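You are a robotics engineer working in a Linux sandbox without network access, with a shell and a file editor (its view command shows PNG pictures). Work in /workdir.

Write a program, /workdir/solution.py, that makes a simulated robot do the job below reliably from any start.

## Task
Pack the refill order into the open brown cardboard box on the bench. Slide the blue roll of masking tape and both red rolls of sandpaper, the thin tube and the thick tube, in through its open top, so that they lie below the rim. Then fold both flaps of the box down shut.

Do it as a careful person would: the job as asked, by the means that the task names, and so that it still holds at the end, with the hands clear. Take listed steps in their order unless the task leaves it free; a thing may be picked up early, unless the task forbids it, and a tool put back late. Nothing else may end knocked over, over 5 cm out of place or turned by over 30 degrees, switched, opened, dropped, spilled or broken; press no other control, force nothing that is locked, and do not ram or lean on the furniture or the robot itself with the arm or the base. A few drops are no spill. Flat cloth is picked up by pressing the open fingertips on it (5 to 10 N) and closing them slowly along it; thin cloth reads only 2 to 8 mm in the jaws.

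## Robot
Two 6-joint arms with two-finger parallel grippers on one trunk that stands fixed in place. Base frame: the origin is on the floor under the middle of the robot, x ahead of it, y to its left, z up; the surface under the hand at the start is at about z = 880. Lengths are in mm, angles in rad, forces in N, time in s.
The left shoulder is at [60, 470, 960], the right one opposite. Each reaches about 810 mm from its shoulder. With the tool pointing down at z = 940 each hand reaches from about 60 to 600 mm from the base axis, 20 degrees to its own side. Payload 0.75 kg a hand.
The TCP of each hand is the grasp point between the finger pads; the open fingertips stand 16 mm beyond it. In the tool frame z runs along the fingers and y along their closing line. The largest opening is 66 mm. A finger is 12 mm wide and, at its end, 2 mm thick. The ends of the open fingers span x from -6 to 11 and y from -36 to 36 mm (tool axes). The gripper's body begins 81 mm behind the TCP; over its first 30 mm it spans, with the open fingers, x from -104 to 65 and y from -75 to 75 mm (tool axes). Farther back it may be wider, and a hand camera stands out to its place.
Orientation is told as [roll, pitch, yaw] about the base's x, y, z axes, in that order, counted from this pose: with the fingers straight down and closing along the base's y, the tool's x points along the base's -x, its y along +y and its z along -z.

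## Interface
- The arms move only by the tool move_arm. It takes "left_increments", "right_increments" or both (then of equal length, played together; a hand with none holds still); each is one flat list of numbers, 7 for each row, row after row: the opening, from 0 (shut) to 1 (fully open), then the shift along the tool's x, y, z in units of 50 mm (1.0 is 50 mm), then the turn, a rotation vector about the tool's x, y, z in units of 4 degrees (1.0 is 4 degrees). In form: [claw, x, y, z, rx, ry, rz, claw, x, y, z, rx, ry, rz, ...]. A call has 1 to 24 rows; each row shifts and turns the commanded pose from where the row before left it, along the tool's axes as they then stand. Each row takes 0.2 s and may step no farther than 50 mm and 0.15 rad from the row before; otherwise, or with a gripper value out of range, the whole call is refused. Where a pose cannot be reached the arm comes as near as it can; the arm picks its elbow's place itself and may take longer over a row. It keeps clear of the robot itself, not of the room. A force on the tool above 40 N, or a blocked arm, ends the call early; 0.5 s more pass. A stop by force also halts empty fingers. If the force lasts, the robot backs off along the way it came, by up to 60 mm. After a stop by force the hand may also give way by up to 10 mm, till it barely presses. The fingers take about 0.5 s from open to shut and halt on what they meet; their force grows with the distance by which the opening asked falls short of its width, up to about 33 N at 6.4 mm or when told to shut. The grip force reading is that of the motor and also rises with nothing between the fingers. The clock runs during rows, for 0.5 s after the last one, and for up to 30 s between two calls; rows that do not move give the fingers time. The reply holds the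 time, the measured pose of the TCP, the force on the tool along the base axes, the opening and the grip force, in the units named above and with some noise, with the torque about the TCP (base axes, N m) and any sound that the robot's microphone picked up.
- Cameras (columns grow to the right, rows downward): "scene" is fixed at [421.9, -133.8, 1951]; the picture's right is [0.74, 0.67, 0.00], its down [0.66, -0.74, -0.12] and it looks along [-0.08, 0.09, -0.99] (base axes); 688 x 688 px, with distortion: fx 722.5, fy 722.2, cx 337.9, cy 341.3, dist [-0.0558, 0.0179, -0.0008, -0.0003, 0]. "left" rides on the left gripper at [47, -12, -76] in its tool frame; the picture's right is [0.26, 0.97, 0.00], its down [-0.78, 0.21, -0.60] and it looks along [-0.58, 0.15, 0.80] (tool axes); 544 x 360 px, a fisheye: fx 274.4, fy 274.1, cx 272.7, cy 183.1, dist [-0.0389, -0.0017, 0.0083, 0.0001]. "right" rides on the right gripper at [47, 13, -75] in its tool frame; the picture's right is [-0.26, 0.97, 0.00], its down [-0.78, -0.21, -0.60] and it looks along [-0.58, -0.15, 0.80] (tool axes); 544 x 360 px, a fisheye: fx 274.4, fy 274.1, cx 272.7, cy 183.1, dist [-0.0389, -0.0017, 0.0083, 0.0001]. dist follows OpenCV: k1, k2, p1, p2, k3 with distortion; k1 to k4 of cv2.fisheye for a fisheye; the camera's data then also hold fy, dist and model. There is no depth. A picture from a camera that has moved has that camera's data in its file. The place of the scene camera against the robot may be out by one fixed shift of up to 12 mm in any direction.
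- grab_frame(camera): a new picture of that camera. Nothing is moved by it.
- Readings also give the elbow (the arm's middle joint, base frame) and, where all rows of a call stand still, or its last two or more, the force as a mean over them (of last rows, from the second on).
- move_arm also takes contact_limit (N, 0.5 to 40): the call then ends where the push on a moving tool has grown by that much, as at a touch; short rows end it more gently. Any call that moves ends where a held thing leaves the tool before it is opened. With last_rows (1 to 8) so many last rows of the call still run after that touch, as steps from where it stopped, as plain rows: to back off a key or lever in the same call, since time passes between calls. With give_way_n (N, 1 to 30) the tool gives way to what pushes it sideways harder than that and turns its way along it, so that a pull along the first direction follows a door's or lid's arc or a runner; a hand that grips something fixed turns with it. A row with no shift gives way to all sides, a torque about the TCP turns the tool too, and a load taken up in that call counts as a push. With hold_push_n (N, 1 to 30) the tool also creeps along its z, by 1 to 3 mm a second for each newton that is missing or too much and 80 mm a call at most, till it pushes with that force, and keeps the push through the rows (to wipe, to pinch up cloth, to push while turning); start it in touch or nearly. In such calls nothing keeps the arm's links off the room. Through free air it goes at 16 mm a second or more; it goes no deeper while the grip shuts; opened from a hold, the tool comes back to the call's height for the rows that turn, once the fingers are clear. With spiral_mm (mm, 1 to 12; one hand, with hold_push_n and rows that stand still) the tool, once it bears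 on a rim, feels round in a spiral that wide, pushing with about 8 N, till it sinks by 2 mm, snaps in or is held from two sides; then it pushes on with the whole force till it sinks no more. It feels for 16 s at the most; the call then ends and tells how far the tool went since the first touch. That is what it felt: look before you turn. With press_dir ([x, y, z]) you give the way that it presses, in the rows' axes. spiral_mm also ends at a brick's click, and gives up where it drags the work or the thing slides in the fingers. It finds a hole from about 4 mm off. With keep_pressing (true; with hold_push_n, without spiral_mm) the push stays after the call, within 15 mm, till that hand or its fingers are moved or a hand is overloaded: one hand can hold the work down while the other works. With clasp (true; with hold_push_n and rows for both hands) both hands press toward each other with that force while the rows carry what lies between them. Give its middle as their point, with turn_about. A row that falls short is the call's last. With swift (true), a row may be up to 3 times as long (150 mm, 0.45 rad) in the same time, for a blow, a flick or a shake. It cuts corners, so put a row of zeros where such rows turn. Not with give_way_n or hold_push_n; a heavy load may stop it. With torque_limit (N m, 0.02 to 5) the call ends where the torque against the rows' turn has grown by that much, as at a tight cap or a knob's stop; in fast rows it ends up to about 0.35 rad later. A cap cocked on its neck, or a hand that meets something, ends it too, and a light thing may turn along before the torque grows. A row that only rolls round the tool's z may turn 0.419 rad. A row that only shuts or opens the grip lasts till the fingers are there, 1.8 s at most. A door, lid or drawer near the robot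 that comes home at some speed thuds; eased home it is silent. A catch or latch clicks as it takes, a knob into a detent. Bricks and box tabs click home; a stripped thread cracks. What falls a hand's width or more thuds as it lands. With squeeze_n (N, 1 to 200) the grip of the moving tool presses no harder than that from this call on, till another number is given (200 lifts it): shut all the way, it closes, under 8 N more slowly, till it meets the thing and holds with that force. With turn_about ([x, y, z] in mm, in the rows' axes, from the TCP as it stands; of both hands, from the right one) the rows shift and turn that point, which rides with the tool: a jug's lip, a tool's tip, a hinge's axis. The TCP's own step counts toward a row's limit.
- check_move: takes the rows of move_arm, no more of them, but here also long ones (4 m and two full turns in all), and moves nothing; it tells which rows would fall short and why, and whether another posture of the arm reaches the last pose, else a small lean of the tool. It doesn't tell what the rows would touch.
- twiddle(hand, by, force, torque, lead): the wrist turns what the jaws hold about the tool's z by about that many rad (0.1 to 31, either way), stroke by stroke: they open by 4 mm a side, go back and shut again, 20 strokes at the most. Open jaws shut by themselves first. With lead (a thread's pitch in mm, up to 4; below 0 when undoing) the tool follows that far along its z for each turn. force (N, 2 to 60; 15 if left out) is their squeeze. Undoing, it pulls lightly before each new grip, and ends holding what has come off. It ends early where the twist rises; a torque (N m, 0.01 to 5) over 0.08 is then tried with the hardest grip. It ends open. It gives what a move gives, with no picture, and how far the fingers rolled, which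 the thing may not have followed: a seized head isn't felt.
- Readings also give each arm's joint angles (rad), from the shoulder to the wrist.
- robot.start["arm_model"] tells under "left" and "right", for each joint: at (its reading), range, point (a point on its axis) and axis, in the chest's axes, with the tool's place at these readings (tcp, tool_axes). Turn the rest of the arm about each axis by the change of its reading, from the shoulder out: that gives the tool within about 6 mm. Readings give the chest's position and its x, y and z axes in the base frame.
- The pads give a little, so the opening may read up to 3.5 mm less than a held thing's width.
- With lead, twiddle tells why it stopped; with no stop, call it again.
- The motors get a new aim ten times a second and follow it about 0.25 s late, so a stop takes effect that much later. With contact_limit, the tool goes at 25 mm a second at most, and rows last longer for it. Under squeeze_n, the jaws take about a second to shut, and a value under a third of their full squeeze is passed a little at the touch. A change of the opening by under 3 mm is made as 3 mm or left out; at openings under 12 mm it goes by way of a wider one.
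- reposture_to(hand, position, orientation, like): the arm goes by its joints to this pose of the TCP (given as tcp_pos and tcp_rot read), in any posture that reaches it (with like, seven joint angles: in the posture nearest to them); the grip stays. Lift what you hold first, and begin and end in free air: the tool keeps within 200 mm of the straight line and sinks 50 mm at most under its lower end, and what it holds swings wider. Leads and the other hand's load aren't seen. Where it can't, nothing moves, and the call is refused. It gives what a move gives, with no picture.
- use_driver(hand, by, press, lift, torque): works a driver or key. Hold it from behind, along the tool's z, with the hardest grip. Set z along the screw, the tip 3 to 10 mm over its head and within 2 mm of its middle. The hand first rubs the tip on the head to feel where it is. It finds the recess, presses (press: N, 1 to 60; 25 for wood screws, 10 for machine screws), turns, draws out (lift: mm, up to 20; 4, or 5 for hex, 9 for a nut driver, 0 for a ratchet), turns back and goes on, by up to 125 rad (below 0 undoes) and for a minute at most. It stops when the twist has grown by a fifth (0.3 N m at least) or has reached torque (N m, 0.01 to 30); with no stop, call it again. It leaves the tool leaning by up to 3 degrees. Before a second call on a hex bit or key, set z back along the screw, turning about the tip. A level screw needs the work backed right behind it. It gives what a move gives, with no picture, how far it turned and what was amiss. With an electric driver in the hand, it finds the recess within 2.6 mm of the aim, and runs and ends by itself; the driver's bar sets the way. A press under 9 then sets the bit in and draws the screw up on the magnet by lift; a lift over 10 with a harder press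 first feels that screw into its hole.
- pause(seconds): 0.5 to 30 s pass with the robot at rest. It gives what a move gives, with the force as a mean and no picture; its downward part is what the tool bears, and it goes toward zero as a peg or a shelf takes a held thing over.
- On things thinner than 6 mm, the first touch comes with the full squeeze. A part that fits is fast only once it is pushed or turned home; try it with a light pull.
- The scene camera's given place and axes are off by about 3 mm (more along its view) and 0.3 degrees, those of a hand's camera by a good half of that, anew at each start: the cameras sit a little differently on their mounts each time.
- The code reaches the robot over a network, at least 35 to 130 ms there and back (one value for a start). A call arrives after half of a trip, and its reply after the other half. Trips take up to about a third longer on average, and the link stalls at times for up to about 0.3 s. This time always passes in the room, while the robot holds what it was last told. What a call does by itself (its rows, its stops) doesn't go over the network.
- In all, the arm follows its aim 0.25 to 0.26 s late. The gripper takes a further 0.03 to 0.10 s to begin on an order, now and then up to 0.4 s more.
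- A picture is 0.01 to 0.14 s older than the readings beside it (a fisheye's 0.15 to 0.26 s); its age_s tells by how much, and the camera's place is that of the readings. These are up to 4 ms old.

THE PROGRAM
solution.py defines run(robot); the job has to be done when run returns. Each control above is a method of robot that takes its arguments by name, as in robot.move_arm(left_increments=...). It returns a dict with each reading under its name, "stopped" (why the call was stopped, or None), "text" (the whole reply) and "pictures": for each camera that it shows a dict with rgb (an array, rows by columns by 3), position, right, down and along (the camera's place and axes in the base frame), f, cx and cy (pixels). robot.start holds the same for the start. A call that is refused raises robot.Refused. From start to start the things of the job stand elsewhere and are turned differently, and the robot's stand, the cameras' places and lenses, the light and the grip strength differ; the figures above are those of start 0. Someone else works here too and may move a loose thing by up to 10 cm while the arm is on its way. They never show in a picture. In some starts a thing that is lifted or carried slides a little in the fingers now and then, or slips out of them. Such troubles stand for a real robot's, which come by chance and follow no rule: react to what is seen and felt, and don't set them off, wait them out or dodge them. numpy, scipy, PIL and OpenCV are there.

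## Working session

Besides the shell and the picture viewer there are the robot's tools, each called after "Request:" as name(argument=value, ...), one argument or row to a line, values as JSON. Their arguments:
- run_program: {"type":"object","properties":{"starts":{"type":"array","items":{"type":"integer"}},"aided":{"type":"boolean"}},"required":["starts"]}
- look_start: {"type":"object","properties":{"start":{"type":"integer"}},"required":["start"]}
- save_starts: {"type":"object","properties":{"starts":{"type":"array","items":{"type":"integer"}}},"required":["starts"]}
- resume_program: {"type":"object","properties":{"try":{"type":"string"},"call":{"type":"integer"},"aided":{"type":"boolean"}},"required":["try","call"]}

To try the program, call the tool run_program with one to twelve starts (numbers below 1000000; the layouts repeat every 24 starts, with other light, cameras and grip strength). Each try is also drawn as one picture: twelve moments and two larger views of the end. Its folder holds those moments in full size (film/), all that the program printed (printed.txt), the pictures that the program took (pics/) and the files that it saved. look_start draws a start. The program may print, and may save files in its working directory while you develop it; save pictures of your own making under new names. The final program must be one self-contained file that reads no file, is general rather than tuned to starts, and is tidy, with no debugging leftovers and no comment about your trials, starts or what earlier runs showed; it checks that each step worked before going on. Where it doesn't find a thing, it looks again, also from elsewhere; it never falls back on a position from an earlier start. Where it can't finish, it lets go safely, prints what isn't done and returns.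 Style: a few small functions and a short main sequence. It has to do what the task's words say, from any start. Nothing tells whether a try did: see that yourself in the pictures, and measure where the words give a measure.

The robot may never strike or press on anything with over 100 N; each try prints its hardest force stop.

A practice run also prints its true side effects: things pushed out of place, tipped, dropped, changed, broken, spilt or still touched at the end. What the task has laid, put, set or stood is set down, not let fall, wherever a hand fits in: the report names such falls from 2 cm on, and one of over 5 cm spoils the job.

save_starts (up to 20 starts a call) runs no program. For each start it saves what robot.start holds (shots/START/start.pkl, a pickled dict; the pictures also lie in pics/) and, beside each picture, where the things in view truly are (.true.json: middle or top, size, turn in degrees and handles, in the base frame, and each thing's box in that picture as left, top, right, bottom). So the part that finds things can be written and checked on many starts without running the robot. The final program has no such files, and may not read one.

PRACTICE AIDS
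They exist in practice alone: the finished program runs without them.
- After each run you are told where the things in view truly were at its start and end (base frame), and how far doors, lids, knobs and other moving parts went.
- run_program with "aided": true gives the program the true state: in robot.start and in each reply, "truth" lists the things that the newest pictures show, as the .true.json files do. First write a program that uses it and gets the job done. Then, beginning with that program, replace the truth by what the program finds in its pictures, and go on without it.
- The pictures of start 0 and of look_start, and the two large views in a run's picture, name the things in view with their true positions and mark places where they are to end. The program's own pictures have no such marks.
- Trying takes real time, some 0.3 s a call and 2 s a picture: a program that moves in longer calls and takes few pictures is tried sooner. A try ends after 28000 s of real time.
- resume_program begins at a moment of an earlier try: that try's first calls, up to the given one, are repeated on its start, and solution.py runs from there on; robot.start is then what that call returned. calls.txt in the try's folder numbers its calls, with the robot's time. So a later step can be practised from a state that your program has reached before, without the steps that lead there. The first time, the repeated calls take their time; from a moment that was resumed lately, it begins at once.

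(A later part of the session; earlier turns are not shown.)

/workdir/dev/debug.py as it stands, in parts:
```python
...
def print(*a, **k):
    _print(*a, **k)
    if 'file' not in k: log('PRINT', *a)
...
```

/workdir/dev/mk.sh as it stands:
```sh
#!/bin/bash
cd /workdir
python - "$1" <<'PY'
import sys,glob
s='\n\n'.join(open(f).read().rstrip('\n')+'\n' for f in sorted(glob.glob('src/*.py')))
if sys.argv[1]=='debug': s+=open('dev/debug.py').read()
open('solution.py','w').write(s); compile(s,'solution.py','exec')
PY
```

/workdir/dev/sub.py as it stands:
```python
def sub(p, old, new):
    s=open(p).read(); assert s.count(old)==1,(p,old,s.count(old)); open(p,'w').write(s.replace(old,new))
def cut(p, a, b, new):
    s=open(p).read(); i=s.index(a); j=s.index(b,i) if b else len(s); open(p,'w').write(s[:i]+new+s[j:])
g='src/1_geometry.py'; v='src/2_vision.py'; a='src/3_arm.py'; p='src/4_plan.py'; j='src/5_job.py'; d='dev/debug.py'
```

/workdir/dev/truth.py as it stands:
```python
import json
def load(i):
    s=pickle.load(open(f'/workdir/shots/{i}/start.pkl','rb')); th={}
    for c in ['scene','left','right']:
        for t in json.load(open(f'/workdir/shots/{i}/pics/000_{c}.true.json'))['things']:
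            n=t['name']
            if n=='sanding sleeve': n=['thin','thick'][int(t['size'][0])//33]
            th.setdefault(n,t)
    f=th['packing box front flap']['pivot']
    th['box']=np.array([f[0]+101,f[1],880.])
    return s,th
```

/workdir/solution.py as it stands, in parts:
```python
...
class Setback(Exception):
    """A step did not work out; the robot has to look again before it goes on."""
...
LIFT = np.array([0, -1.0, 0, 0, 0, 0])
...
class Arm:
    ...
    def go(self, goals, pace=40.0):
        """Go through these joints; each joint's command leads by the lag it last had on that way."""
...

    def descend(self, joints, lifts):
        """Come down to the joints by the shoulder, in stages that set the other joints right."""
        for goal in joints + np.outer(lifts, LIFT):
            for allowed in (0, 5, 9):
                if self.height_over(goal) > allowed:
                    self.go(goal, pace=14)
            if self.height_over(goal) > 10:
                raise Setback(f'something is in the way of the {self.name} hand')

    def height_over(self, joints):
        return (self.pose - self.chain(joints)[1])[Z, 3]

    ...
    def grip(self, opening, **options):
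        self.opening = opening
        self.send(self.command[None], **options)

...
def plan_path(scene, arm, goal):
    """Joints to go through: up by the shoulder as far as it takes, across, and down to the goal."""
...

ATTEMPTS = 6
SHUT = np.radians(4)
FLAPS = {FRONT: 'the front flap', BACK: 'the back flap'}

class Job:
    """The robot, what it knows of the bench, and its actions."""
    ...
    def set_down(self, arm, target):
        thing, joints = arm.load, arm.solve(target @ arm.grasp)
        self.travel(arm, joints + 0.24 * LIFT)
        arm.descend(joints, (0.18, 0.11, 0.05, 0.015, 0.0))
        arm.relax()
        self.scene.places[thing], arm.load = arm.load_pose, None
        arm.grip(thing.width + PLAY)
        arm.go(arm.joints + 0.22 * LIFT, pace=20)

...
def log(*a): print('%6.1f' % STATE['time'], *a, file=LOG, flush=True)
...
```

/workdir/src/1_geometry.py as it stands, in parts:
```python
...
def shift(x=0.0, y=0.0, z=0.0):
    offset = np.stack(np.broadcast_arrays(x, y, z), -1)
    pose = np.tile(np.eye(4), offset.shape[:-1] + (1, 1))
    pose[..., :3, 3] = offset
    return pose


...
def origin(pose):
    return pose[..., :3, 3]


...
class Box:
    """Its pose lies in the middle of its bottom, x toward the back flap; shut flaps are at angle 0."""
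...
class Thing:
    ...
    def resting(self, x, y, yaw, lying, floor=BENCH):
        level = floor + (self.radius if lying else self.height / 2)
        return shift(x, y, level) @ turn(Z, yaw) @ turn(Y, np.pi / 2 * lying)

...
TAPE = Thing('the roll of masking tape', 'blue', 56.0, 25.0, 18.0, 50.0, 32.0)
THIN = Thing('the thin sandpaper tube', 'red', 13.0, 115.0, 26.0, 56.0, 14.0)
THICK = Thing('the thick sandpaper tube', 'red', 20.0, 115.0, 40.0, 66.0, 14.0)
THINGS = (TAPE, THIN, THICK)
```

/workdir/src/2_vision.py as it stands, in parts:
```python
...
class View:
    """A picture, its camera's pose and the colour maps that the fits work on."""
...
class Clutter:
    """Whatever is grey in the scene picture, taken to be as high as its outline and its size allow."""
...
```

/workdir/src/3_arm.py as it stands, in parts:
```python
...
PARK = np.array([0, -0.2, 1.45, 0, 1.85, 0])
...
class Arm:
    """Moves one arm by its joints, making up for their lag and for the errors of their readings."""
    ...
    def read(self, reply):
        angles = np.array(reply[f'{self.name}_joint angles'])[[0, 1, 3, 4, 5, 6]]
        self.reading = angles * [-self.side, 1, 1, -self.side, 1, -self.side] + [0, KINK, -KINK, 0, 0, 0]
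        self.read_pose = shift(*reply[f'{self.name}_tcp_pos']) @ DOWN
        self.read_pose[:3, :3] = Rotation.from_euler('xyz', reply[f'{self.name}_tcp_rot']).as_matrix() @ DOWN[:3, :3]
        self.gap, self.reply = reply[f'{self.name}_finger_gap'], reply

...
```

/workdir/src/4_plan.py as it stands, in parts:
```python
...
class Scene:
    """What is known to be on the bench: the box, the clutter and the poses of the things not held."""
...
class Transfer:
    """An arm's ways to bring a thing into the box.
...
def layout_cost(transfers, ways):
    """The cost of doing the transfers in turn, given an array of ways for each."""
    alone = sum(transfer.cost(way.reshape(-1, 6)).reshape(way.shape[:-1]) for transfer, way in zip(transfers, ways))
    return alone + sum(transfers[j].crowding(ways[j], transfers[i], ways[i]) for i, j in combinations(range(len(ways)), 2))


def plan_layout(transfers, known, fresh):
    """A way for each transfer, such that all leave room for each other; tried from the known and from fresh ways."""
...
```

```bash
cd /workdir && grep -h " plan " runs/017_start33/log.txt runs/016_start33/log.txt runs/017_start39/log.txt runs/016_start29/log.txt| cut -c1-150; echo; for r in runs/017_start* runs/016_start*; do echo -n "$r "; grep " plan " $r/log.txt | awk '{printf "%s:%s ", $3, $5}'; echo; done; grep -h "TRUE packing box (" runs/017_start39/log.txt; grep -n "== \|TRUE packing box" runs/017_start39/log.txt | tail -22
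```

```text
  68.2   plan roll  l 3.38 at [-31.2  14.8] [26.8  7.2 17.9] -7.0 walls [34. 13.  9.] things 77 strain 0.00 pickcost 0.25 6.1s
 127.7   plan roll  l 3.12 at [-31.5  10.6] [28.5  6.6 17. ] -9.0 walls [33. 14.  9.] things 80 strain 0.00 pickcost 0.00 1.6s
 211.9   plan thin  r 2.96 at [ 55.  -26.1] [-93.1  26.  -10.4] 42.0 walls [19. 11. 24.] things 16 strain 0.00 pickcost 0.45 3.9s
 265.1   plan thin  r 2.45 at [ 54.7 -23.9] [-94.4  24.7 -15.5] 35.0 walls [22. 12. 24.] things 16 strain 0.00 pickcost 0.00 1.0s
 352.5   plan thick r 1.98 at [-8.  50.1] [122.1 -34.4  34.3] -14.0 walls [37. 17. 15.] things -9 strain 0.00 pickcost 0.21 1.7s
 412.4   plan thick r 1.61 at [-2.  46.5] [115.8 -30.1  12.9] 1.0 walls [40. 18. 17.] things -6 strain 0.00 pickcost 0.00 0.6s
 504.2   plan thick r 1.54 at [ 9.8 31.4] [ 88.9 -10.8   5.9] -19.0 walls [38. 18. 27.] things -6 strain 0.00 pickcost 0.00 2.0s
 530.8   plan thick r 1.54 at [11.  32.8] [ 88.7 -11.9  15.4] -15.0 walls [37. 18. 26.] things -6 strain 0.00 pickcost 0.00 0.7s
  66.8   plan roll  l 2.46 at [-32.7  45.9] [ 10.2   6.3 -17.8] 17.0 walls [24. 11.  9.] things 87 strain 0.00 pickcost 0.16 4.8s
 125.1   plan roll  l 2.21 at [-33.3  52.3] [13.9 -2.3 -3.1] 5.0 walls [15. 16.  8.] things 110 strain 0.00 pickcost 0.00 1.5s
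 210.6   plan thin  r 1.67 at [31.  12.4] [65.7 -1.8 27.7] -42.0 walls [38. 14. 30.] things 6 strain 0.00 pickcost 0.32 3.2s
 250.5   plan thin  r 1.32 at [32.  14.4] [66.2 -1.8 29.9] -42.0 walls [40. 16. 29.] things 6 strain 0.00 pickcost 0.00 0.7s
 333.1   plan thick r 0.81 at [ 54.2 -47.4] [-101.6   23.8  -14. ] 22.0 walls [14. 12. 12.] things 5 strain 0.00 pickcost 0.22 1.2s
 377.4   plan thick r 1.00 at [ 49.3 -47.7] [-99.5  24.9 -16.5] 15.0 walls [17. 12. 12.] things 4 strain 0.00 pickcost 0.00 0.5s
 464.0   plan thin  l 1.29 at [  7.7 -57.5] [-78.5 -10.6  43.2] -42.0 walls [46. 17.  5.] things -2 strain 0.00 pickcost 0.52 1.7s
 540.5   plan thin  l 1.11 at [  7.6 -57.4] [-78.2 -10.4  41.3] -42.0 walls [46. 17.  5.] things -2 strain 0.00 pickcost 0.37 1.5s
 618.0   plan thin  l 1.28 at [  7.6 -57.5] [-78.5 -10.7  43.2] -42.0 walls [46. 17.  5.] things -2 strain 0.00 pickcost 0.52 1.2s
 693.4   plan thin  l 1.16 at [  7.4 -57.5] [-78.2 -10.6  41.2] -42.0 walls [46. 17.  5.] things -2 strain 0.00 pickcost 0.42 1.6s
 769.5   plan thin  l 1.26 at [  7.5 -57.5] [-78.5 -10.7  43.1] -42.0 walls [46. 17.  5.] things -2 strain 0.00 pickcost 0.50 1.6s
  74.0   plan roll  l 2.56 at [-34.9  62.4] [  5.7  10.8 -11.1] 33.0 walls [19. 10.  6.] things 98 strain 0.00 pickcost 0.14 5.5s
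 144.8   plan roll  l 2.26 at [-33.   62.7] [ -1.3  16.6 -13.8] 23.0 walls [24. 12.  8.] things 96 strain 0.00 pickcost 0.00 1.5s
 237.5   plan thin  r 1.65 at [ 58.2 -46.2] [-93.7  25.6 -10.4] 20.0 walls [15. 12. 16.] things 38 strain 0.00 pickcost 0.23 3.9s
 288.6   plan thin  r 1.33 at [ 57.2 -45.8] [-85.2  26.7 -10.5] 6.0 walls [14. 12. 17.] things 31 strain 0.00 pickcost 0.00 1.2s
 375.7   plan thick r 0.56 at [ 16.1 -45.7] [-101.     8.4  -14.2] 15.0 walls [19. 15. 14.] things 6 strain 0.00 pickcost 0.22 2.2s
 439.8   plan thick r 0.40 at [ 14.5 -46.5] [-100.    10.8   -3.6] 10.0 walls [21. 14. 13.] things 5 strain 0.00 pickcost 0.00 0.7s
  74.9   plan roll  l 2.19 at [-32.4  49.3] [ 10.2 -28.5 -15.7] 20.0 walls [23. 11.  9.] things 91 strain 0.00 pickcost 0.16 4.8s
 138.9   plan roll  l 1.82 at [-30.3  56.7] [ -1.9 -22.1 -17.7] 13.0 walls [25. 14. 10.] things 97 strain 0.00 pickcost 0.00 1.2s
 225.7   plan thin  r 1.51 at [32.2 13.3] [65.3 -0.2 25.9] -41.0 walls [40. 17. 28.] things 4 strain 0.00 pickcost 0.19 3.2s
 265.4   plan thin  r 1.32 at [30.3 10.8] [64.8 -0.5 13.9] -38.0 walls [40. 17. 30.] things 4 strain 0.00 pickcost 0.00 0.9s
 350.7   plan thick r 0.68 at [ 51.9 -45. ] [-101.5   20.8  -13.1] 24.0 walls [15. 13. 14.] things 7 strain 0.00 pickcost 0.22 1.6s
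 398.1   plan thick r 0.85 at [ 49.4 -37.6] [-104.5   16.9    1.4] 0.0 walls [13. 10. 14.] things 5 strain 0.00 pickcost 0.00 0.5s

runs/017_start33 roll:3.38 roll:3.12 thin:2.96 thin:2.45 thick:1.98 thick:1.61 thick:1.54 thick:1.54 
runs/017_start35 roll:2.29 roll:3.12 thin:1.54 thin:1.35 thick:0.90 thick:0.70 
runs/017_start37 roll:1.81 roll:1.57 thin:0.77 thin:0.67 thick:0.37 thick:0.15 
runs/017_start39 roll:2.56 roll:2.26 thin:1.65 thin:1.33 thick:0.56 thick:0.40 
runs/017_start40 roll:2.07 roll:1.94 roll:1.76 thin:1.11 thin:0.98 thick:0.61 thick:0.41 
runs/017_start41 roll:2.45 roll:1.73 thin:1.24 thin:1.13 thick:0.71 thick:0.57 
runs/017_start42 roll:1.98 roll:1.80 thin:1.53 thin:1.33 thick:0.76 thick:0.57 
runs/017_start44 roll:2.52 roll:2.79 thin:1.66 thin:1.57 thick:0.76 thick:0.74 
runs/017_start45 roll:2.06 roll:1.90 thin:1.29 thin:1.10 thick:0.70 thick:0.63 
runs/017_start47 roll:2.39 roll:1.69 thin:1.32 thin:1.13 thick:0.65 thick:0.38 
runs/016_start27 roll:1.97 roll:1.84 thin:1.27 thin:1.27 thin:1.22 thick:0.72 thick:0.63 
runs/016_start28 roll:1.92 roll:1.67 thin:1.11 thin:0.91 thick:0.45 thick:0.29 
runs/016_start29 roll:2.19 roll:1.82 thin:1.51 thin:1.32 thick:0.68 thick:0.85 
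runs/016_start30 roll:1.69 roll:1.62 roll:1.40 thin:0.81 thin:0.66 thick:0.43 thick:0.23 
runs/016_start32 roll:2.18 roll:1.99 thin:1.56 thin:1.09 thick:0.73 thick:0.52 
runs/016_start33 roll:2.46 roll:2.21 thin:1.67 thin:1.32 thick:0.81 thick:1.00 thin:1.29 thin:1.11 thin:1.28 thin:1.16 thin:1.26 
runs/016_start34 roll:2.12 roll:2.30 thin:0.76 thin:0.65 thick:0.35 thick:0.13 
runs/016_start36 roll:2.40 roll:2.33 thin:1.65 thin:1.53 thick:1.28 thick:0.38 
  26.1   TRUE packing box ([520.0, 20.0, 930.0], -90.0, 0)
 332.9   TRUE packing box ([519.0, 20.0, 930.0], -90.0, 0)
 483.1   TRUE packing box ([515.0, 20.0, 930.0], -91.0, 0)
 692.0   TRUE packing box ([515.0, 20.0, 930.0], -90.0, 0)
25:  74.0 == pack the roll of masking tape
26:  74.0 == line_up left the roll of masking tape
45: 144.8 == set_down left 
54: 170.9 == survey
72: 237.5 == pack the thin sandpaper tube
73: 237.5 == line_up right the thin sandpaper tube
92: 288.6 == set_down right 
101: 310.8 == survey
107: 332.9   TRUE packing box ([519.0, 20.0, 930.0], -90.0, 0)
121: 375.7 == pack the thick sandpaper tube
122: 375.7 == line_up right the thick sandpaper tube
142: 439.8 == set_down right 
151: 459.1 == survey
156: 473.7   TRUE packing box front flap 115.1
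159: 483.1   TRUE packing box ([515.0, 20.0, 930.0], -91.0, 0)
173: 528.9 == fold 0
186: 577.8 == survey
188: 587.9   TRUE packing box front flap -0.0
201: 638.3 == fold 1
214: 676.6 == survey
216: 682.9   TRUE packing box back flap -0.0
219: 692.0   TRUE packing box ([515.0, 20.0, 930.0], -90.0, 0)
```

```bash
cd /workdir && cat > dev/t34.py <<'EOF'
exec(open('dev/t24.py').read().split("if __name__")[0]); exec(open('dev/truth.py').read())
if os.environ.get('PATCH'): exec(open(os.environ['PATCH']).read())
def mk(i):
    s,t=load(i); arms=[]
    for side in (1,-1):
        a=Arm.__new__(Arm); a.side=side; a.shoulder=shift(60,470*side,960); a.errors=np.zeros(9); a.load=None; a.reading=PARK; arms.append(a)
    box=Box(shift(*t['box']),tuple(np.radians([115,88])))
    v=View(s['pictures']['scene'])
    balls=[]
    for a,n in zip(arms,('left','right')):
        a.name=n; a.read(s); balls+=list(a.balls(a.joints,66))
    places={TAPE:TAPE.resting(*t['masking tape']['centre'][:2],0.,False),THIN:THIN.resting(*t['thin']['centre'][:2],np.pi/2,True),THICK:THICK.resting(*t['thick']['centre'][:2],0.,False)}
    return Scene(box,Clutter(v,np.vstack(balls)),places),arms
if __name__=='__main__':
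  for i in eval(sys.argv[1]):
    sc,arms=mk(i); tr=[Transfer(sc,arms[k>0],th) for k,th in enumerate(THINGS)]; out=[]; t0=time.time()
    for n in range(int(sys.argv[3])):
        w=plan_layout(tr,{},int(sys.argv[2])); out.append((layout_cost(tr,[w[t.thing][None] for t in tr])[0],w))
    print(i,origin(sc.box.pose)[:2],' '.join('%.2f'%o[0] for o in sorted(out,key=lambda o:o[0])),'%.1fs'%((time.time()-t0)/len(out)),[min(out,key=lambda o:o[0])[1][t][:2].round().tolist() for t in THINGS],flush=True)
EOF
export OMP_NUM_THREADS=1
(python dev/t34.py "[9,11,20,12]" 5 8 > /tmp/a.log 2>&1 & python dev/t34.py "[9,11,20,12]" 16 8 > /tmp/b.log 2>&1; wait); cat /tmp/a.log /tmp/b.log
```

```text
9 [520.  20.] 2.41 2.41 2.72 2.76 2.86 3.01 3.40 3.43 5.5s [[-33.0, 51.0], [28.0, 12.0], [52.0, -45.0]]
11 [520.  20.] 2.07 2.08 2.09 2.12 2.18 2.21 2.26 2.45 4.6s [[-33.0, 61.0], [-23.0, -46.0], [45.0, -32.0]]
20 [520.  20.] 2.18 2.22 2.23 2.27 2.28 2.33 2.59 2.60 4.5s [[31.0, 61.0], [40.0, -52.0], [-31.0, 3.0]]
12 [470. -30.] 1.83 1.84 1.85 1.86 1.86 1.88 1.88 1.90 5.1s [[30.0, 60.0], [28.0, -52.0], [-46.0, -35.0]]
9 [520.  20.] 2.41 2.42 2.43 2.47 2.48 2.49 2.74 2.83 12.0s [[-33.0, 47.0], [31.0, 11.0], [54.0, -47.0]]
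11 [520.  20.] 2.09 2.09 2.13 2.13 2.18 2.18 2.26 2.56 12.2s [[-33.0, 59.0], [-11.0, -44.0], [49.0, -38.0]]
20 [520.  20.] 2.17 2.18 2.18 2.19 2.30 2.31 2.36 2.36 12.5s [[31.0, 61.0], [40.0, -52.0], [-31.0, 3.0]]
12 [470. -30.] 1.86 1.86 1.86 1.86 1.88 1.95 1.97 1.97 13.2s [[30.0, 60.0], [28.0, -51.0], [-45.0, -36.0]]
```

```bash
cd /workdir && for r in 015_start24 015_start26 016_start27; do grep -B7 -A7 "slipped" runs/$r/log.txt | grep -v " cal " | cut -c1-200; echo; done
```

```text
 284.1   go r [ 429. -264.  912.] err [0.9 0.6 0.3] dq [-0.   0.2 -0.4  0.1  0.3  0.1] lag [ 0.1  0.3 -0.5 -0.   0.8 -0.1] F [0.6, 1.1, 6.6] gap 56.0 el 1.46
 285.0   go r [ 426. -265.  905.] err [-1.  -0.6 -1. ] dq [-0.  -0.2  0.7  0.1 -0.6  0.1] lag [ 0.1  0.1  0.2 -0.  -0.1 -0.1] F [0.6, 0.5, 5.4] gap 56.0 el 1.48
 286.1   go r [ 427. -265.  901.] err [ 0.3  0.5 -0. ] dq [-0.   0.   0.1  0.2 -0.4  0. ] lag [ 0.1  0.1  0.9  0.1 -0.4 -0.1] F [-14.6, -6.3, -1.3] gap 56.0 el 1.47
 287.0   go r [ 427. -265.  899.] err [ 0.9  0.6 -0.1] dq [-0.   0.1 -0.2  0.2  0.   0. ] lag [ 0.1  0.2  0.6  0.1  0.  -0.1] F [-7.4, -3.5, 0.2] gap 56.0 el 1.47
 290.2   grip r 0 24.5 11.6
 291.9   go r [ 432. -263.  937.] err [ 0.1 -0.7 -6.5] dq [-0.1  0.8  0.   0.   0.  -0.1] lag [-0.1  2.3  0.5 -0.   0.1 -0.3] F [4.2, 1.4, -7.4] gap 24.5 el 1.47
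 295.3   text move_arm heard: thud | stopped in row 11 (right hand): the held thing left the tool; the commanded pose is now the meas
 296.1 PRINT Setback: the thin sandpaper tube slipped out of the fingers.
 296.1 == survey
 300.7   go r [ 272. -467. 1160.] err [-3.4 -0.9  5.6] dq [-0.2 -1.  -0.3 -0.1  0.1  0.2] lag [ 0.1  1.2  0.6 -0.  -0.2 -0.3] F [4.2, 1.0, -4.5] gap 0.0 el 1.44
 300.7   TRUE thin ([448.0, -327.0, 893.0], 146.0, 90)
 300.7   box pic 24 [459.   21.1 880. ] -0.3 [115.  90.] 0.70 1.0s
 308.9   go l [ 400.  124. 1168.] err [ 0.9 -0.5  3.5] dq [ 0.1  0.  -0.6 -0.2 -0.1 -0.2] lag [ 0.6  0.5  0.  -0.   0.4  0.2] F [-5.2, 5.3, -2.0] gap 30.1 el 0.52
 315.1   go l [ 363.   93. 1163.] err [-0.4  0.1 -0.5] dq [ 0.   0.2 -0.3  0.1  0.5 -0.1] lag [ 0.6  0.7 -0.5 -0.4  0.6  0.1] F [-6.7, 10.7, -8.3] gap 30.1 el 0.53

 201.4   go r [ 428. -191.  951.] err [  0.4   0.3 -12.6] dq [-0.1  1.8 -0.4  0.4  0.2  0.1] lag [ 0.1  3.  -0.4  0.1  0.3 -0.2] F [20.2, 21.4, 2.3] gap 56.1 el 0.83
 202.5   refit pic 16 thin  [ 429.1 -201.1  892.2] axis [   1. -100.   -0.] by [-0.3 -0.4  0. ] [ 0. -0. -0.] matched 0.66 of 0.72 OK
 204.9   go r [ 428. -214.  904.] err [-2.1 -0.3 -8.9] dq [-0.1  0.8  0.4  0.6 -0.3 -0.2] lag [ 0.   2.8 -0.1  0.1 -0.1 -0.4] F [18.5, 18.5, 0.1] gap 56.1 el 1.05
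 206.0   go r [ 427. -215.  900.] err [-1.8  0.  -2.1] dq [-0.1 -0.2  0.5  0.6 -0.5  0. ] lag [ 0.  -0.1  1.2  0.1 -0.2 -0.2] F [-15.0, -12.3, 1.7] gap 56.1 el 1.05
 206.8   go r [ 429. -214.  900.] err [-0.4  0.9  0.4] dq [-0.1 -0.2  0.1  0.5 -0.3 -0.5] lag [ 0.  -0.3  1.3  0.  -0.1 -0.7] F [-20.5, -18.1, 2.6] gap 56.5 el 1.04
 210.0   grip r 0 24.4 12.1
 212.6   text move_arm stopped in row 7 (right hand): the held thing left the tool; the commanded pose is now the measured one
 213.4 PRINT Setback: the thin sandpaper tube slipped out of the fingers.
 213.4 == survey
 220.7   go r [ 277. -480. 1160.] err [-4.7  0.2  5.6] dq [ 0.2 -1.2 -0.1 -0.2  0.1  0.7] lag [ 0.3  1.4 -0.2 -0.1 -0.3  0.6] F [12.1, 1.1, 9.2] gap 0.0 el 1.45
 220.7   TRUE thin ([445.0, -204.0, 893.0], -3.0, 90)
 220.7   box pic 17 [460.   64.1 880. ] 0.2 [115.   87.5] 0.62 1.0s
 227.2   go l [ 397.  153. 1171.] err [ 0.2 -0.9  1.4] dq [-0.1  0.2 -0.6 -0.2  0.2  0.3] lag [ 0.2  1.1 -0.2  0.1  0.8  0.3] F [-17.5, 14.5, -17.5] gap 30.2 el 0.61
 232.9   go l [ 374.  128. 1163.] err [ 3.  -0.7 -6.3] dq [ 0.4  0.7  0.  -0.4  0.1  0.5] lag [ 0.6  2.6 -0.6 -0.5  0.7  0.4] F [2.8, -1.8, -4.4] gap 30.2 el 0.63

 194.4   refit pic 16 thin  [ 444.3 -199.6  889.3] axis [ -1. 100.   0.] by [-0.3  0.6  1.1] [-0.  -0.   0.3] matched 0.64 of 0.67 OK
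 196.7   go r [ 445. -181.  910.] err [-1.1 -0.2 -0.9] dq [-0.1  0.1 -0.1 -0.1  0.3 -0. ] lag [-0.3  0.3 -0.2 -0.6  0.7  0.3] F [-0.1, -1.5, 4.5] gap 56.0 el 1.47
 197.5   go r [ 444. -180.  904.] err [-0.5  1.1  0.2] dq [-0.1  0.   0.   0.5  0.  -0.7] lag [-0.3  0.3 -0.1 -0.   0.4 -0.4] F [2.6, 1.4, 4.7] gap 56.0 el 1.47
 198.3   go r [ 444. -180.  900.] err [-0.3  1.   0.9] dq [-0.1 -0.2  0.2  0.6 -0.2 -0.5] lag [-0.3  0.1  0.1  0.   0.1 -0.3] F [2.8, -0.4, 6.9] gap 56.0 el 1.47
 199.1   go r [ 444. -180.  900.] err [0.1 1.2 3.2] dq [-0.1 -0.4  0.2  0.6 -0.4 -0.5] lag [-0.3 -0.3  0.1  0.  -0.  -0.3] F [-6.4, -2.8, 7.0] gap 56.0 el 1.47
 202.3   grip r 0 24.4 13.2
 204.9   text move_arm stopped in row 7 (right hand): the held thing left the tool; the commanded pose is now the measured one
 205.8 PRINT Setback: the thin sandpaper tube slipped out of the fingers.
 205.8 == survey
 213.6   go r [ 288. -480. 1156.] err [-2.2 -0.6  2.1] dq [-0.1 -0.4 -0.1 -0.1  0.3 -0.3] lag [-0.   1.   0.5  0.2  0.  -0.6] F [3.1, 0.6, -3.4] gap 0.0 el 1.45
 213.6   TRUE thin ([451.0, -188.0, 893.0], 2.0, 90)
 213.6   box pic 17 [476.5  66.6 880. ] 0.0 [117.5  87.5] 0.68 0.7s
 219.7   go l [ 409.  155. 1168.] err [-1.9  0.2 -1.5] dq [-0.1 -0.3  0.6  0.1  0.1  0.5] lag [0.  0.4 0.6 0.4 0.5 0.4] F [-15.4, 12.9, -15.0] gap 29.9 el 0.61
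 226.2   go l [ 390.  126. 1168.] err [ 3.3 -3.1 -0.8] dq [ 0.1  0.3 -0.2 -0.1 -0.8  0.1] lag [ 0.1  0.8  0.4 -0.2  0.1 -0. ] F [0.7, 0.4, 2.3] gap 29.9 el 0.59
```

```bash
cd /workdir && python - <<'EOF'
exec(open('dev/sub.py').read())
cut(a,'    def descend(','    def height_over','''    def descend(self, joints, lifts, slack=0.0):
        """Come down to the joints by the shoulder, in stages that set the other joints right.

        Meeting something is a setback, unless that happens within the slack of the end.
        """
        for goal in joints + np.outer(lifts, LIFT):
            for allowed in (0, 5, 9):
                if self.height_over(goal) > allowed:
                    self.go(goal, pace=14)
            if self.height_over(goal) > 10:
                if self.height_over(joints) < slack:
                    return
                raise Setback(f'something is in the way of the {self.name} hand')

''')
sub(j,"arm.descend(joints, (0.18, 0.11, 0.05, 0.015, 0.0))","arm.descend(joints, (0.18, 0.11, 0.05, 0.015, 0.0), slack=THIN.width)")
s=open(j).read(); s=s.replace("fresh=5","fresh=FRESH_LAYOUTS").replace("ATTEMPTS = 6\n","ATTEMPTS = 6\nFRESH_LAYOUTS = 16\n"); open(j,'w').write(s)
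EOF
cat > dev/inject.py <<'EOF'

# ---- fault injection
_travel = Job.travel
def travel(self, arm, joints):
    if 'R' not in STATE:
        STATE['R'] = R = np.random.default_rng(int(self.robot.start['pictures']['scene']['rgb'].sum()) % 100000)
        STATE['drops'] = [t for t in THINGS if R.random() < 0.6] or [TAPE]
    if arm.load in STATE['drops']:
        STATE['drops'].remove(arm.load); R = STATE['R']
        up, over, goal = plan_path(self.scene, arm, joints); f = R.uniform(-0.3, 1)
        arm.go([up, up + (over - up) * f] if f > 0 else arm.joints + (up - arm.joints) * (1 + f / .3))
        log('  INJECT drop', arm.load.name, origin(arm.load_pose)); arm.grip(66)
    return _travel(self, arm, joints)
Job.travel = travel
EOF
dev/mk.sh debug && cat dev/inject.py >> solution.py
```

```text
(no output)
```

Request:
run_program(
  starts=[48,49,50,51,52,53,57,60],
  aided=true,
)

```text
start 48: the program ran to its end; ended at 659 s after 218 calls; force stops 0; side effects: sanding sleeve was dropped, not set down; sanding sleeve was dropped, not set down; picture: runs/018_start48/film.png
truly, at the start (base frame, mm): sanding sleeve middle [440.0, -247.0, 893.0], turned 0.0 degrees; packing box inside top [470.0, 20.0, 884.0], turned -90.0 degrees; sanding sleeve middle [546.0, -224.0, 937.0], turned -3.0 degrees; masking tape middle [424.0, 251.0, 892.0], turned -93.0 degrees; packing box front flap middle [348.0, 20.0, 1028.0], turned to 115.0 degrees (shut 0.0, open 200.0); packing box back flap middle [569.0, 20.0, 1032.0], turned to 88.0 degrees (shut 0.0, open 200.0); shop scale tare button middle [481.0, -630.0, 944.0], slid to -0.0 (shut 0.0, open 2.0); packing box middle [470.0, 20.0, 930.0], turned -90.0 degrees; shop scale middle [625.0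, -570.0, 1090.0], turned -90.0 degrees
truly, at the end (base frame, mm): sanding sleeve middle [513.0, -30.0, 904.0], turned -7.0 degrees; masking tape middle [438.0, -12.0, 896.0], turned 17.0 degrees; packing box front flap middle [421.0, 19.0, 982.0], turned to -0.0 degrees (shut 0.0, open 200.0); packing box back flap middle [523.0, 19.0, 982.0], turned to -0.0 degrees (shut 0.0, open 200.0); grimy cabinet lock middle [359.0, 540.0, 890.0], turned -88.0 degrees; ultrasonic bath start button middle [477.0, 510.0, 916.0], slid to -0.0 (shut 0.0, open 4.0); grimy cabinet lock middle [429.0, 540.0, 890.0], turned -90.0 degrees; shop scale tare button middle [481.0, -630.0, 944.0], slid to -0.0 (shut 0.0, open 2.0); shop scale middle [625.0, -570.0, 1090.0], turned -90.0 degrees
truly, parts that move: packing box front flap turns from 0 (shut) to 200 (open) degrees: 115 at the start, -0 to 115.1 on the way, -0 at the end; packing box back flap turns from 0 (shut) to 200 (open) degrees: 88 at the start, -0 to 88 on the way, -0 at the end; shop scale tare button slides from 0 (shut) to 2 (open) mm: -0 at the start, -0 to -0 on the way, -0 at the end; ultrasonic bath start button slides from 0 (shut) to 4 (open) mm: -0 at the start, -0 to -0 on the way, -0 at the end; polisher mop turns from 0 (shut) to 360 (open) degrees: -0 at the start, -0 to -0 on the way, -0 at the end; foam drawer slides from 0 (shut) to 357 (open) mm: 0 at the start, 0 to 0 on the way, 0 at the end; polisher stop button slides from 0 (shut) to 4 (open) mm: -0 at the start, -0 to -0 on the way, -0 at the end; paper drawer slides from 0 (shut) to 357 (open) mm: 0 at the start, 0 to 0 on the way, 0 at the end
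Setback: the roll of masking tape slipped out of the fingers.
Setback: the thin sandpaper tube slipped out of the fingers.
Setback: the thick sandpaper tube slipped out of the fingers.
Done: all three things are in the box and both flaps are shut.

start 49: the program ran to its end; ended at 795 s after 264 calls; force stops 0; side effects: none; picture: runs/018_start49/film.png
truly, at the start (base frame, mm): sanding sleeve middle [440.0, -147.0, 893.0], turned 0.0 degrees; packing box inside top [470.0, 120.0, 884.0], turned -90.0 degrees; sanding sleeve middle [571.0, -58.0, 937.0], turned -135.0 degrees; masking tape middle [444.0, 385.0, 892.0], turned 79.0 degrees; packing box front flap middle [348.0, 120.0, 1028.0], turned to 115.0 degrees (shut 0.0, open 200.0); packing box back flap middle [569.0, 120.0, 1032.0], turned to 88.0 degrees (shut 0.0, open 200.0); shop scale tare button middle [481.0, -530.0, 944.0], slid to -0.0 (shut 0.0, open 2.0); packing box middle [470.0, 120.0, 930.0], turned -90.0 degrees; shop scale middle [625.0, -470.0, 1090.0], turned -90.0 degrees
truly, at the end (base frame, mm): sanding sleeve middle [514.0, 119.0, 904.0], turned -27.0 degrees; masking tape middle [446.0, 185.0, 896.0], turned -98.0 degrees; packing box front flap middle [421.0, 129.0, 982.0], turned to -0.0 degrees (shut 0.0, open 200.0); packing box back flap middle [523.0, 125.0, 982.0], turned to -0.0 degrees (shut 0.0, open 200.0); shop scale tare button middle [481.0, -530.0, 944.0], slid to -0.0 (shut 0.0, open 2.0); grimy cabinet lock middle [359.0, 640.0, 890.0], turned -88.0 degrees; grimy cabinet lock middle [429.0, 640.0, 890.0], turned -90.0 degrees; shop scale middle [625.0, -470.0, 1090.0], turned -90.0 degrees
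truly, parts that move: packing box front flap turns from 0 (shut) to 200 (open) degrees: 115 at the start, -0 to 116.3 on the way, -0 at the end; packing box back flap turns from 0 (shut) to 200 (open) degrees: 88 at the start, -0 to 88 on the way, -0 at the end; shop scale tare button slides from 0 (shut) to 2 (open) mm: -0 at the start, -0 to -0 on the way, -0 at the end; ultrasonic bath start button slides from 0 (shut) to 4 (open) mm: -0 at the start, -0 to -0 on the way, -0 at the end; foam drawer slides from 0 (shut) to 357 (open) mm: 0 at the start, 0 to 0 on the way, 0 at the end; paper drawer slides from 0 (shut) to 357 (open) mm: 0 at the start, 0 to 0 on the way, 0 at the end
Setback: the roll of masking tape slipped out of the fingers.
Done: all three things are in the box and both flaps are shut.

start 50: the program ran to its end; ended at 970 s after 333 calls; force stops 8, the hardest at 40 N; side effects: none; picture: runs/018_start50/film.png
truly, at the start (base frame, mm): sanding sleeve middle [440.0, -197.0, 893.0], turned 0.0 degrees; packing box inside top [470.0, 70.0, 884.0], turned -90.0 degrees; sanding sleeve middle [488.0, -264.0, 937.0], turned 96.0 degrees; masking tape middle [445.0, 286.0, 892.0], turned 68.0 degrees; packing box front flap middle [348.0, 70.0, 1028.0], turned to 115.0 degrees (shut 0.0, open 200.0); packing box back flap middle [569.0, 70.0, 1032.0], turned to 88.0 degrees (shut 0.0, open 200.0); packing box middle [470.0, 70.0, 930.0], turned -90.0 degrees
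truly, at the end (base frame, mm): sanding sleeve middle [504.0, 12.0, 897.0], turned -30.0 degrees; sanding sleeve middle [428.0, 69.0, 904.0], turned 27.0 degrees; masking tape middle [499.0, 133.0, 896.0], turned 14.0 degrees; packing box front flap middle [414.0, 68.0, 982.0], turned to -0.0 degrees (shut 0.0, open 200.0); packing box back flap middle [516.0, 68.0, 982.0], turned to -0.0 degrees (shut 0.0, open 200.0); grimy cabinet lock middle [359.0, 590.0, 890.0], turned -88.0 degrees; shop scale tare button middle [481.0, -580.0, 944.0], slid to -0.0 (shut 0.0, open 2.0); ultrasonic bath start button middle [477.0, 560.0, 916.0], slid to -0.0 (shut 0.0, open 4.0); grimy cabinet lock middle [429.0, 590.0, 890.0], turned -90.0 degrees; shop scale middle [625.0, -520.0, 1090.0], turned -90.0 degrees
truly, parts that move: packing box front flap turns from 0 (shut) to 200 (open) degrees: 115 at the start, -0 to 115.1 on the way, -0 at the end; packing box back flap turns from 0 (shut) to 200 (open) degrees: 88 at the start, -0 to 88 on the way, -0 at the end; ultrasonic bath start button slides from 0 (shut) to 4 (open) mm: -0 at the start, -0 to -0 on the way, -0 at the end; polisher mop turns from 0 (shut) to 360 (open) degrees: -0 at the start, -0 to -0 on the way, -0 at the end; foam drawer slides from 0 (shut) to 357 (open) mm: 0 at the start, 0 to 0 on the way, 0 at the end; shop scale tare button slides from 0 (shut) to 2 (open) mm: -0 at the start, -0 to -0 on the way, -0 at the end
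Setback: the roll of masking tape slipped out of the fingers.
Setback: the thick sandpaper tube slipped out of the fingers.
Done: all three things are in the box and both flaps are shut.

start 51: the program ran to its end; ended at 823 s after 273 calls; force stops 0; side effects: none; picture: runs/018_start51/film.png
truly, at the start (base frame, mm): sanding sleeve middle [440.0, -197.0, 893.0], turned 0.0 degrees; packing box inside top [470.0, 70.0, 884.0], turned -90.0 degrees; sanding sleeve middle [644.0, -167.0, 937.0], turned 170.0 degrees; masking tape middle [386.0, 314.0, 892.0], turned -128.0 degrees; packing box front flap middle [348.0, 70.0, 1028.0], turned to 115.0 degrees (shut 0.0, open 200.0); packing box back flap middle [569.0, 70.0, 1032.0], turned to 88.0 degrees (shut 0.0, open 200.0); packing box middle [470.0, 70.0, 930.0], turned -90.0 degrees
truly, at the end (base frame, mm): sanding sleeve middle [507.0, 14.0, 897.0], turned -33.0 degrees; packing box inside top [470.0, 70.0, 884.0], turned -90.0 degrees; masking tape middle [505.0, 128.0, 896.0], turned -39.0 degrees; packing box front flap middle [419.0, 70.0, 982.0], turned to -0.0 degrees (shut 0.0, open 200.0); packing box back flap middle [521.0, 70.0, 982.0], turned to -0.0 degrees (shut 0.0, open 200.0); grimy cabinet lock middle [359.0, 590.0, 890.0], turned -88.0 degrees; shop scale tare button middle [481.0, -580.0, 944.0], slid to -0.0 (shut 0.0, open 2.0); ultrasonic bath start button middle [477.0, 560.0, 916.0], slid to -0.0 (shut 0.0, open 4.0); grimy cabinet lock middle [429.0, 590.0, 890.0], turned -90.0 degrees; shop scale middle [625.0, -520.0, 1090.0], turned -90.0 degrees
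truly, parts that move: packing box front flap turns from 0 (shut) to 200 (open) degrees: 115 at the start, -0 to 115 on the way, -0 at the end; packing box back flap turns from 0 (shut) to 200 (open) degrees: 88 at the start, -0 to 88 on the way, -0 at the end; ultrasonic bath start button slides from 0 (shut) to 4 (open) mm: -0 at the start, -0 to -0 on the way, -0 at the end; shop scale tare button slides from 0 (shut) to 2 (open) mm: -0 at the start, -0 to -0 on the way, -0 at the end; foam drawer slides from 0 (shut) to 357 (open) mm: 0 at the start, 0 to 0 on the way, 0 at the end; polisher mop turns from 0 (shut) to 360 (open) degrees: -0 at the start, -0 to -0 on the way, -0 at the end
Setback: the thin sandpaper tube slipped out of the fingers.
Done: all three things are in the box and both flaps are shut.

start 52: the program ran to its end; ended at 898 s after 290 calls; force stops 0; side effects: masking tape was dropped, not set down; picture: runs/018_start52/film.png
truly, at the start (base frame, mm): sanding sleeve middle [440.0, -197.0, 893.0], turned 0.0 degrees; packing box inside top [470.0, 70.0, 884.0], turned -90.0 degrees; sanding sleeve middle [592.0, -257.0, 937.0], turned 139.0 degrees; masking tape middle [553.0, 300.0, 892.0], turned 129.0 degrees; packing box front flap middle [348.0, 70.0, 1028.0], turned to 115.0 degrees (shut 0.0, open 200.0); packing box back flap middle [569.0, 70.0, 1032.0], turned to 88.0 degrees (shut 0.0, open 200.0); shop scale tare button middle [481.0, -580.0, 944.0], slid to -0.0 (shut 0.0, open 2.0); packing box middle [470.0, 70.0, 930.0], turned -90.0 degrees; shop scale middle [625.0, -520.0, 1090.0], turned -90.0 degrees
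truly, at the end (base frame, mm): sanding sleeve middle [508.0, 11.0, 897.0], turned -34.0 degrees; sanding sleeve middle [434.0, 74.0, 904.0], turned 28.0 degrees; masking tape middle [507.0, 122.0, 896.0], turned 44.0 degrees; packing box front flap middle [420.0, 71.0, 982.0], turned to -0.0 degrees (shut 0.0, open 200.0); packing box back flap middle [522.0, 70.0, 982.0], turned to -0.0 degrees (shut 0.0, open 200.0); grimy cabinet lock middle [359.0, 590.0, 890.0], turned -88.0 degrees; shop scale tare button middle [481.0, -580.0, 944.0], slid to -0.0 (shut 0.0, open 2.0); ultrasonic bath start button middle [477.0, 560.0, 916.0], slid to -0.0 (shut 0.0, open 4.0); grimy cabinet lock middle [429.0, 590.0, 890.0], turned -90.0 degrees; shop scale middle [625.0, -520.0, 1090.0], turned -90.0 degrees; tarnished brass finger plate middle [355.0, 790.0, 886.0], turned -94.0 degrees
truly, parts that move: packing box front flap turns from 0 (shut) to 200 (open) degrees: 115 at the start, -0 to 115.1 on the way, -0 at the end; packing box back flap turns from 0 (shut) to 200 (open) degrees: 88 at the start, -0 to 88 on the way, -0 at the end; shop scale tare button slides from 0 (shut) to 2 (open) mm: -0 at the start, -0 to -0 on the way, -0 at the end; ultrasonic bath start button slides from 0 (shut) to 4 (open) mm: -0 at the start, -0 to -0 on the way, -0 at the end; foam drawer slides from 0 (shut) to 357 (open) mm: 0 at the start, 0 to 0 on the way, 0 at the end; polisher mop turns from 0 (shut) to 360 (open) degrees: -0 at the start, -0 to -0 on the way, -0 at the end
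Setback: the roll of masking tape slipped out of the fingers.
Setback: the thin sandpaper tube slipped out of the fingers.
Setback: the thin sandpaper tube slipped out of the fingers.
Done: all three things are in the box and both flaps are shut.

start 53: the program ran to its end; ended at 1274 s after 427 calls; force stops 0; side effects: none; picture: runs/018_start53/film.png
truly, at the start (base frame, mm): sanding sleeve middle [490.0, -247.0, 893.0], turned 0.0 degrees; packing box inside top [520.0, 20.0, 884.0], turned -90.0 degrees; sanding sleeve middle [718.0, -234.0, 937.0], turned -111.0 degrees; masking tape middle [448.0, 239.0, 892.0], turned 108.0 degrees; packing box front flap middle [398.0, 20.0, 1028.0], turned to 115.0 degrees (shut 0.0, open 200.0); packing box back flap middle [619.0, 20.0, 1032.0], turned to 88.0 degrees (shut 0.0, open 200.0); packing box middle [520.0, 20.0, 930.0], turned -90.0 degrees
truly, at the end (base frame, mm): sanding sleeve middle [498.0, -38.0, 897.0], turned -30.0 degrees; sanding sleeve middle [575.0, 11.0, 904.0], turned 172.0 degrees; masking tape middle [485.0, 75.0, 896.0], turned 111.0 degrees; packing box front flap middle [466.0, 21.0, 982.0], turned to -0.0 degrees (shut 0.0, open 200.0); packing box back flap middle [568.0, 20.0, 982.0], turned to -0.0 degrees (shut 0.0, open 200.0); grimy cabinet lock middle [409.0, 540.0, 890.0], turned -88.0 degrees; grimy cabinet lock middle [479.0, 540.0, 890.0], turned -90.0 degrees; ultrasonic bath start button middle [527.0, 510.0, 916.0], slid to -0.0 (shut 0.0, open 4.0)
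truly, parts that move: packing box front flap turns from 0 (shut) to 200 (open) degrees: 115 at the start, -0 to 115 on the way, -0 at the end; packing box back flap turns from 0 (shut) to 200 (open) degrees: 88 at the start, -0 to 88 on the way, -0 at the end; ultrasonic bath start button slides from 0 (shut) to 4 (open) mm: -0 at the start, -0 to -0 on the way, -0 at the end; foam drawer slides from 0 (shut) to 357 (open) mm: 0 at the start, 0 to 0 on the way, 0 at the end; shop scale tare button slides from 0 (shut) to 2 (open) mm: -0 at the start, -0 to -0 on the way, -0 at the end; polisher mop turns from 0 (shut) to 360 (open) degrees: -0 at the start, -0 to -0 on the way, -0 at the end
Setback: the roll of masking tape slipped out of the fingers.
Setback: the roll of masking tape slipped out of the fingers.
Setback: the thin sandpaper tube slipped out of the fingers.
Setback: the thick sandpaper tube slipped out of the fingers.
Setback: the thick sandpaper tube slipped out of the fingers.
Done: all three things are in the box and both flaps are shut.

start 57: the program ran to its end; ended at 933 s after 307 calls; force stops 0; side effects: none; picture: runs/018_start57/film.png
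truly, at the start (base frame, mm): sanding sleeve middle [490.0, -247.0, 893.0], turned 0.0 degrees; packing box inside top [520.0, 20.0, 884.0], turned -90.0 degrees; sanding sleeve middle [544.0, -232.0, 937.0], turned 113.0 degrees; masking tape middle [449.0, 309.0, 892.0], turned 157.0 degrees; packing box front flap middle [398.0, 20.0, 1028.0], turned to 115.0 degrees (shut 0.0, open 200.0); packing box back flap middle [619.0, 20.0, 1032.0], turned to 88.0 degrees (shut 0.0, open 200.0); grimy cabinet lock middle [409.0, 540.0, 890.0], turned -88.0 degrees; grimy cabinet lock middle [479.0, 540.0, 890.0], turned -90.0 degrees; ultrasonic bath start button middle [527.0, 510.0, 916.0], slid to -0.0 (shut 0.0, open 4.0); packing box middle [520.0, 20.0, 930.0], turned -90.0 degrees; tarnished brass finger plate middle [405.0, 740.0, 886.0], turned -94.0 degrees
truly, at the end (base frame, mm): sanding sleeve middle [555.0, 28.0, 897.0], turned -21.0 degrees; sanding sleeve middle [555.0, -71.0, 904.0], turned 94.0 degrees; masking tape middle [485.0, 65.0, 896.0], turned 44.0 degrees; packing box front flap middle [465.0, 16.0, 982.0], turned to -0.0 degrees (shut 0.0, open 200.0); packing box back flap middle [567.0, 18.0, 982.0], turned to -0.0 degrees (shut 0.0, open 200.0); grimy cabinet lock middle [409.0, 540.0, 890.0], turned -88.0 degrees; grimy cabinet lock middle [479.0, 540.0, 890.0], turned -90.0 degrees; ultrasonic bath start button middle [527.0, 510.0, 916.0], slid to -0.0 (shut 0.0, open 4.0); shop scale tare button middle [531.0, -630.0, 944.0], slid to -0.0 (shut 0.0, open 2.0); tarnished brass finger plate middle [405.0, 740.0, 886.0], turned -94.0 degrees
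truly, parts that move: packing box front flap turns from 0 (shut) to 200 (open) degrees: 115 at the start, -0 to 115 on the way, -0 at the end; packing box back flap turns from 0 (shut) to 200 (open) degrees: 88 at the start, -0 to 88 on the way, -0 at the end; ultrasonic bath start button slides from 0 (shut) to 4 (open) mm: -0 at the start, -0 to -0 on the way, -0 at the end; foam drawer slides from 0 (shut) to 357 (open) mm: 0 at the start, 0 to 0 on the way, 0 at the end; shop scale tare button slides from 0 (shut) to 2 (open) mm: -0 at the start, -0 to -0 on the way, -0 at the end; polisher mop turns from 0 (shut) to 360 (open) degrees: -0 at the start, -0 to -0 on the way, -0 at the end; paper drawer slides from 0 (shut) to 357 (open) mm: 0 at the start, 0 to 0 on the way, 0 at the end
Setback: the roll of masking tape slipped out of the fingers.
Setback: the thin sandpaper tube slipped out of the fingers.
Setback: the thick sandpaper tube slipped out of the fingers.
Done: all three things are in the box and both flaps are shut.

start 60: the program ran to its end; ended at 769 s after 269 calls; force stops 0; side effects: none; picture: runs/018_start60/film.png
truly, at the start (base frame, mm): sanding sleeve middle [440.0, -297.0, 893.0], turned 0.0 degrees; packing box inside top [470.0, -30.0, 884.0], turned -90.0 degrees; sanding sleeve middle [621.0, -156.0, 937.0], turned -171.0 degrees; masking tape middle [385.0, 197.0, 892.0], turned -105.0 degrees; packing box front flap middle [348.0, -30.0, 1028.0], turned to 115.0 degrees (shut 0.0, open 200.0); packing box back flap middle [569.0, -30.0, 1032.0], turned to 88.0 degrees (shut 0.0, open 200.0); grimy cabinet lock middle [359.0, 490.0, 890.0], turned -88.0 degrees; grimy cabinet lock middle [429.0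, 490.0, 890.0], turned -90.0 degrees; ultrasonic bath start button middle [477.0, 460.0, 916.0], slid to -0.0 (shut 0.0, open 4.0); packing box middle [470.0, -30.0, 930.0], turned -90.0 degrees; tarnished brass finger plate middle [355.0, 690.0, 886.0], turned -94.0 degrees; polisher mop middle [595.0, 681.0, 1050.0], turned to -0.0 degrees (shut 0.0, open 360.0)
truly, at the end (base frame, mm): sanding sleeve middle [498.0, -87.0, 897.0], turned -35.0 degrees; masking tape middle [503.0, 29.0, 896.0], turned -7.0 degrees; packing box front flap middle [420.0, -29.0, 982.0], turned to -0.0 degrees (shut 0.0, open 200.0); packing box back flap middle [522.0, -29.0, 982.0], turned to -0.0 degrees (shut 0.0, open 200.0); grimy cabinet lock middle [359.0, 490.0, 890.0], turned -88.0 degrees; grimy cabinet lock middle [429.0, 490.0, 890.0], turned -90.0 degrees; ultrasonic bath start button middle [477.0, 460.0, 916.0], slid to -0.0 (shut 0.0, open 4.0); shop scale tare button middle [481.0, -680.0, 944.0], slid to -0.0 (shut 0.0, open 2.0); shop scale middle [625.0, -620.0, 1090.0], turned -90.0 degrees
truly, parts that move: packing box front flap turns from 0 (shut) to 200 (open) degrees: 115 at the start, -0 to 115 on the way, -0 at the end; packing box back flap turns from 0 (shut) to 200 (open) degrees: 88 at the start, -0 to 88 on the way, -0 at the end; ultrasonic bath start button slides from 0 (shut) to 4 (open) mm: -0 at the start, -0 to -0 on the way, -0 at the end; polisher mop turns from 0 (shut) to 360 (open) degrees: -0 at the start, -0 to -0 on the way, -0 at the end; shop scale tare button slides from 0 (shut) to 2 (open) mm: -0 at the start, -0 to -0 on the way, -0 at the end; foam drawer slides from 0 (shut) to 357 (open) mm: 0 at the start, 0 to 0 on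 the way, 0 at the end
Setback: the roll of masking tape slipped out of the fingers.
Done: all three things are in the box and both flaps are shut.
```

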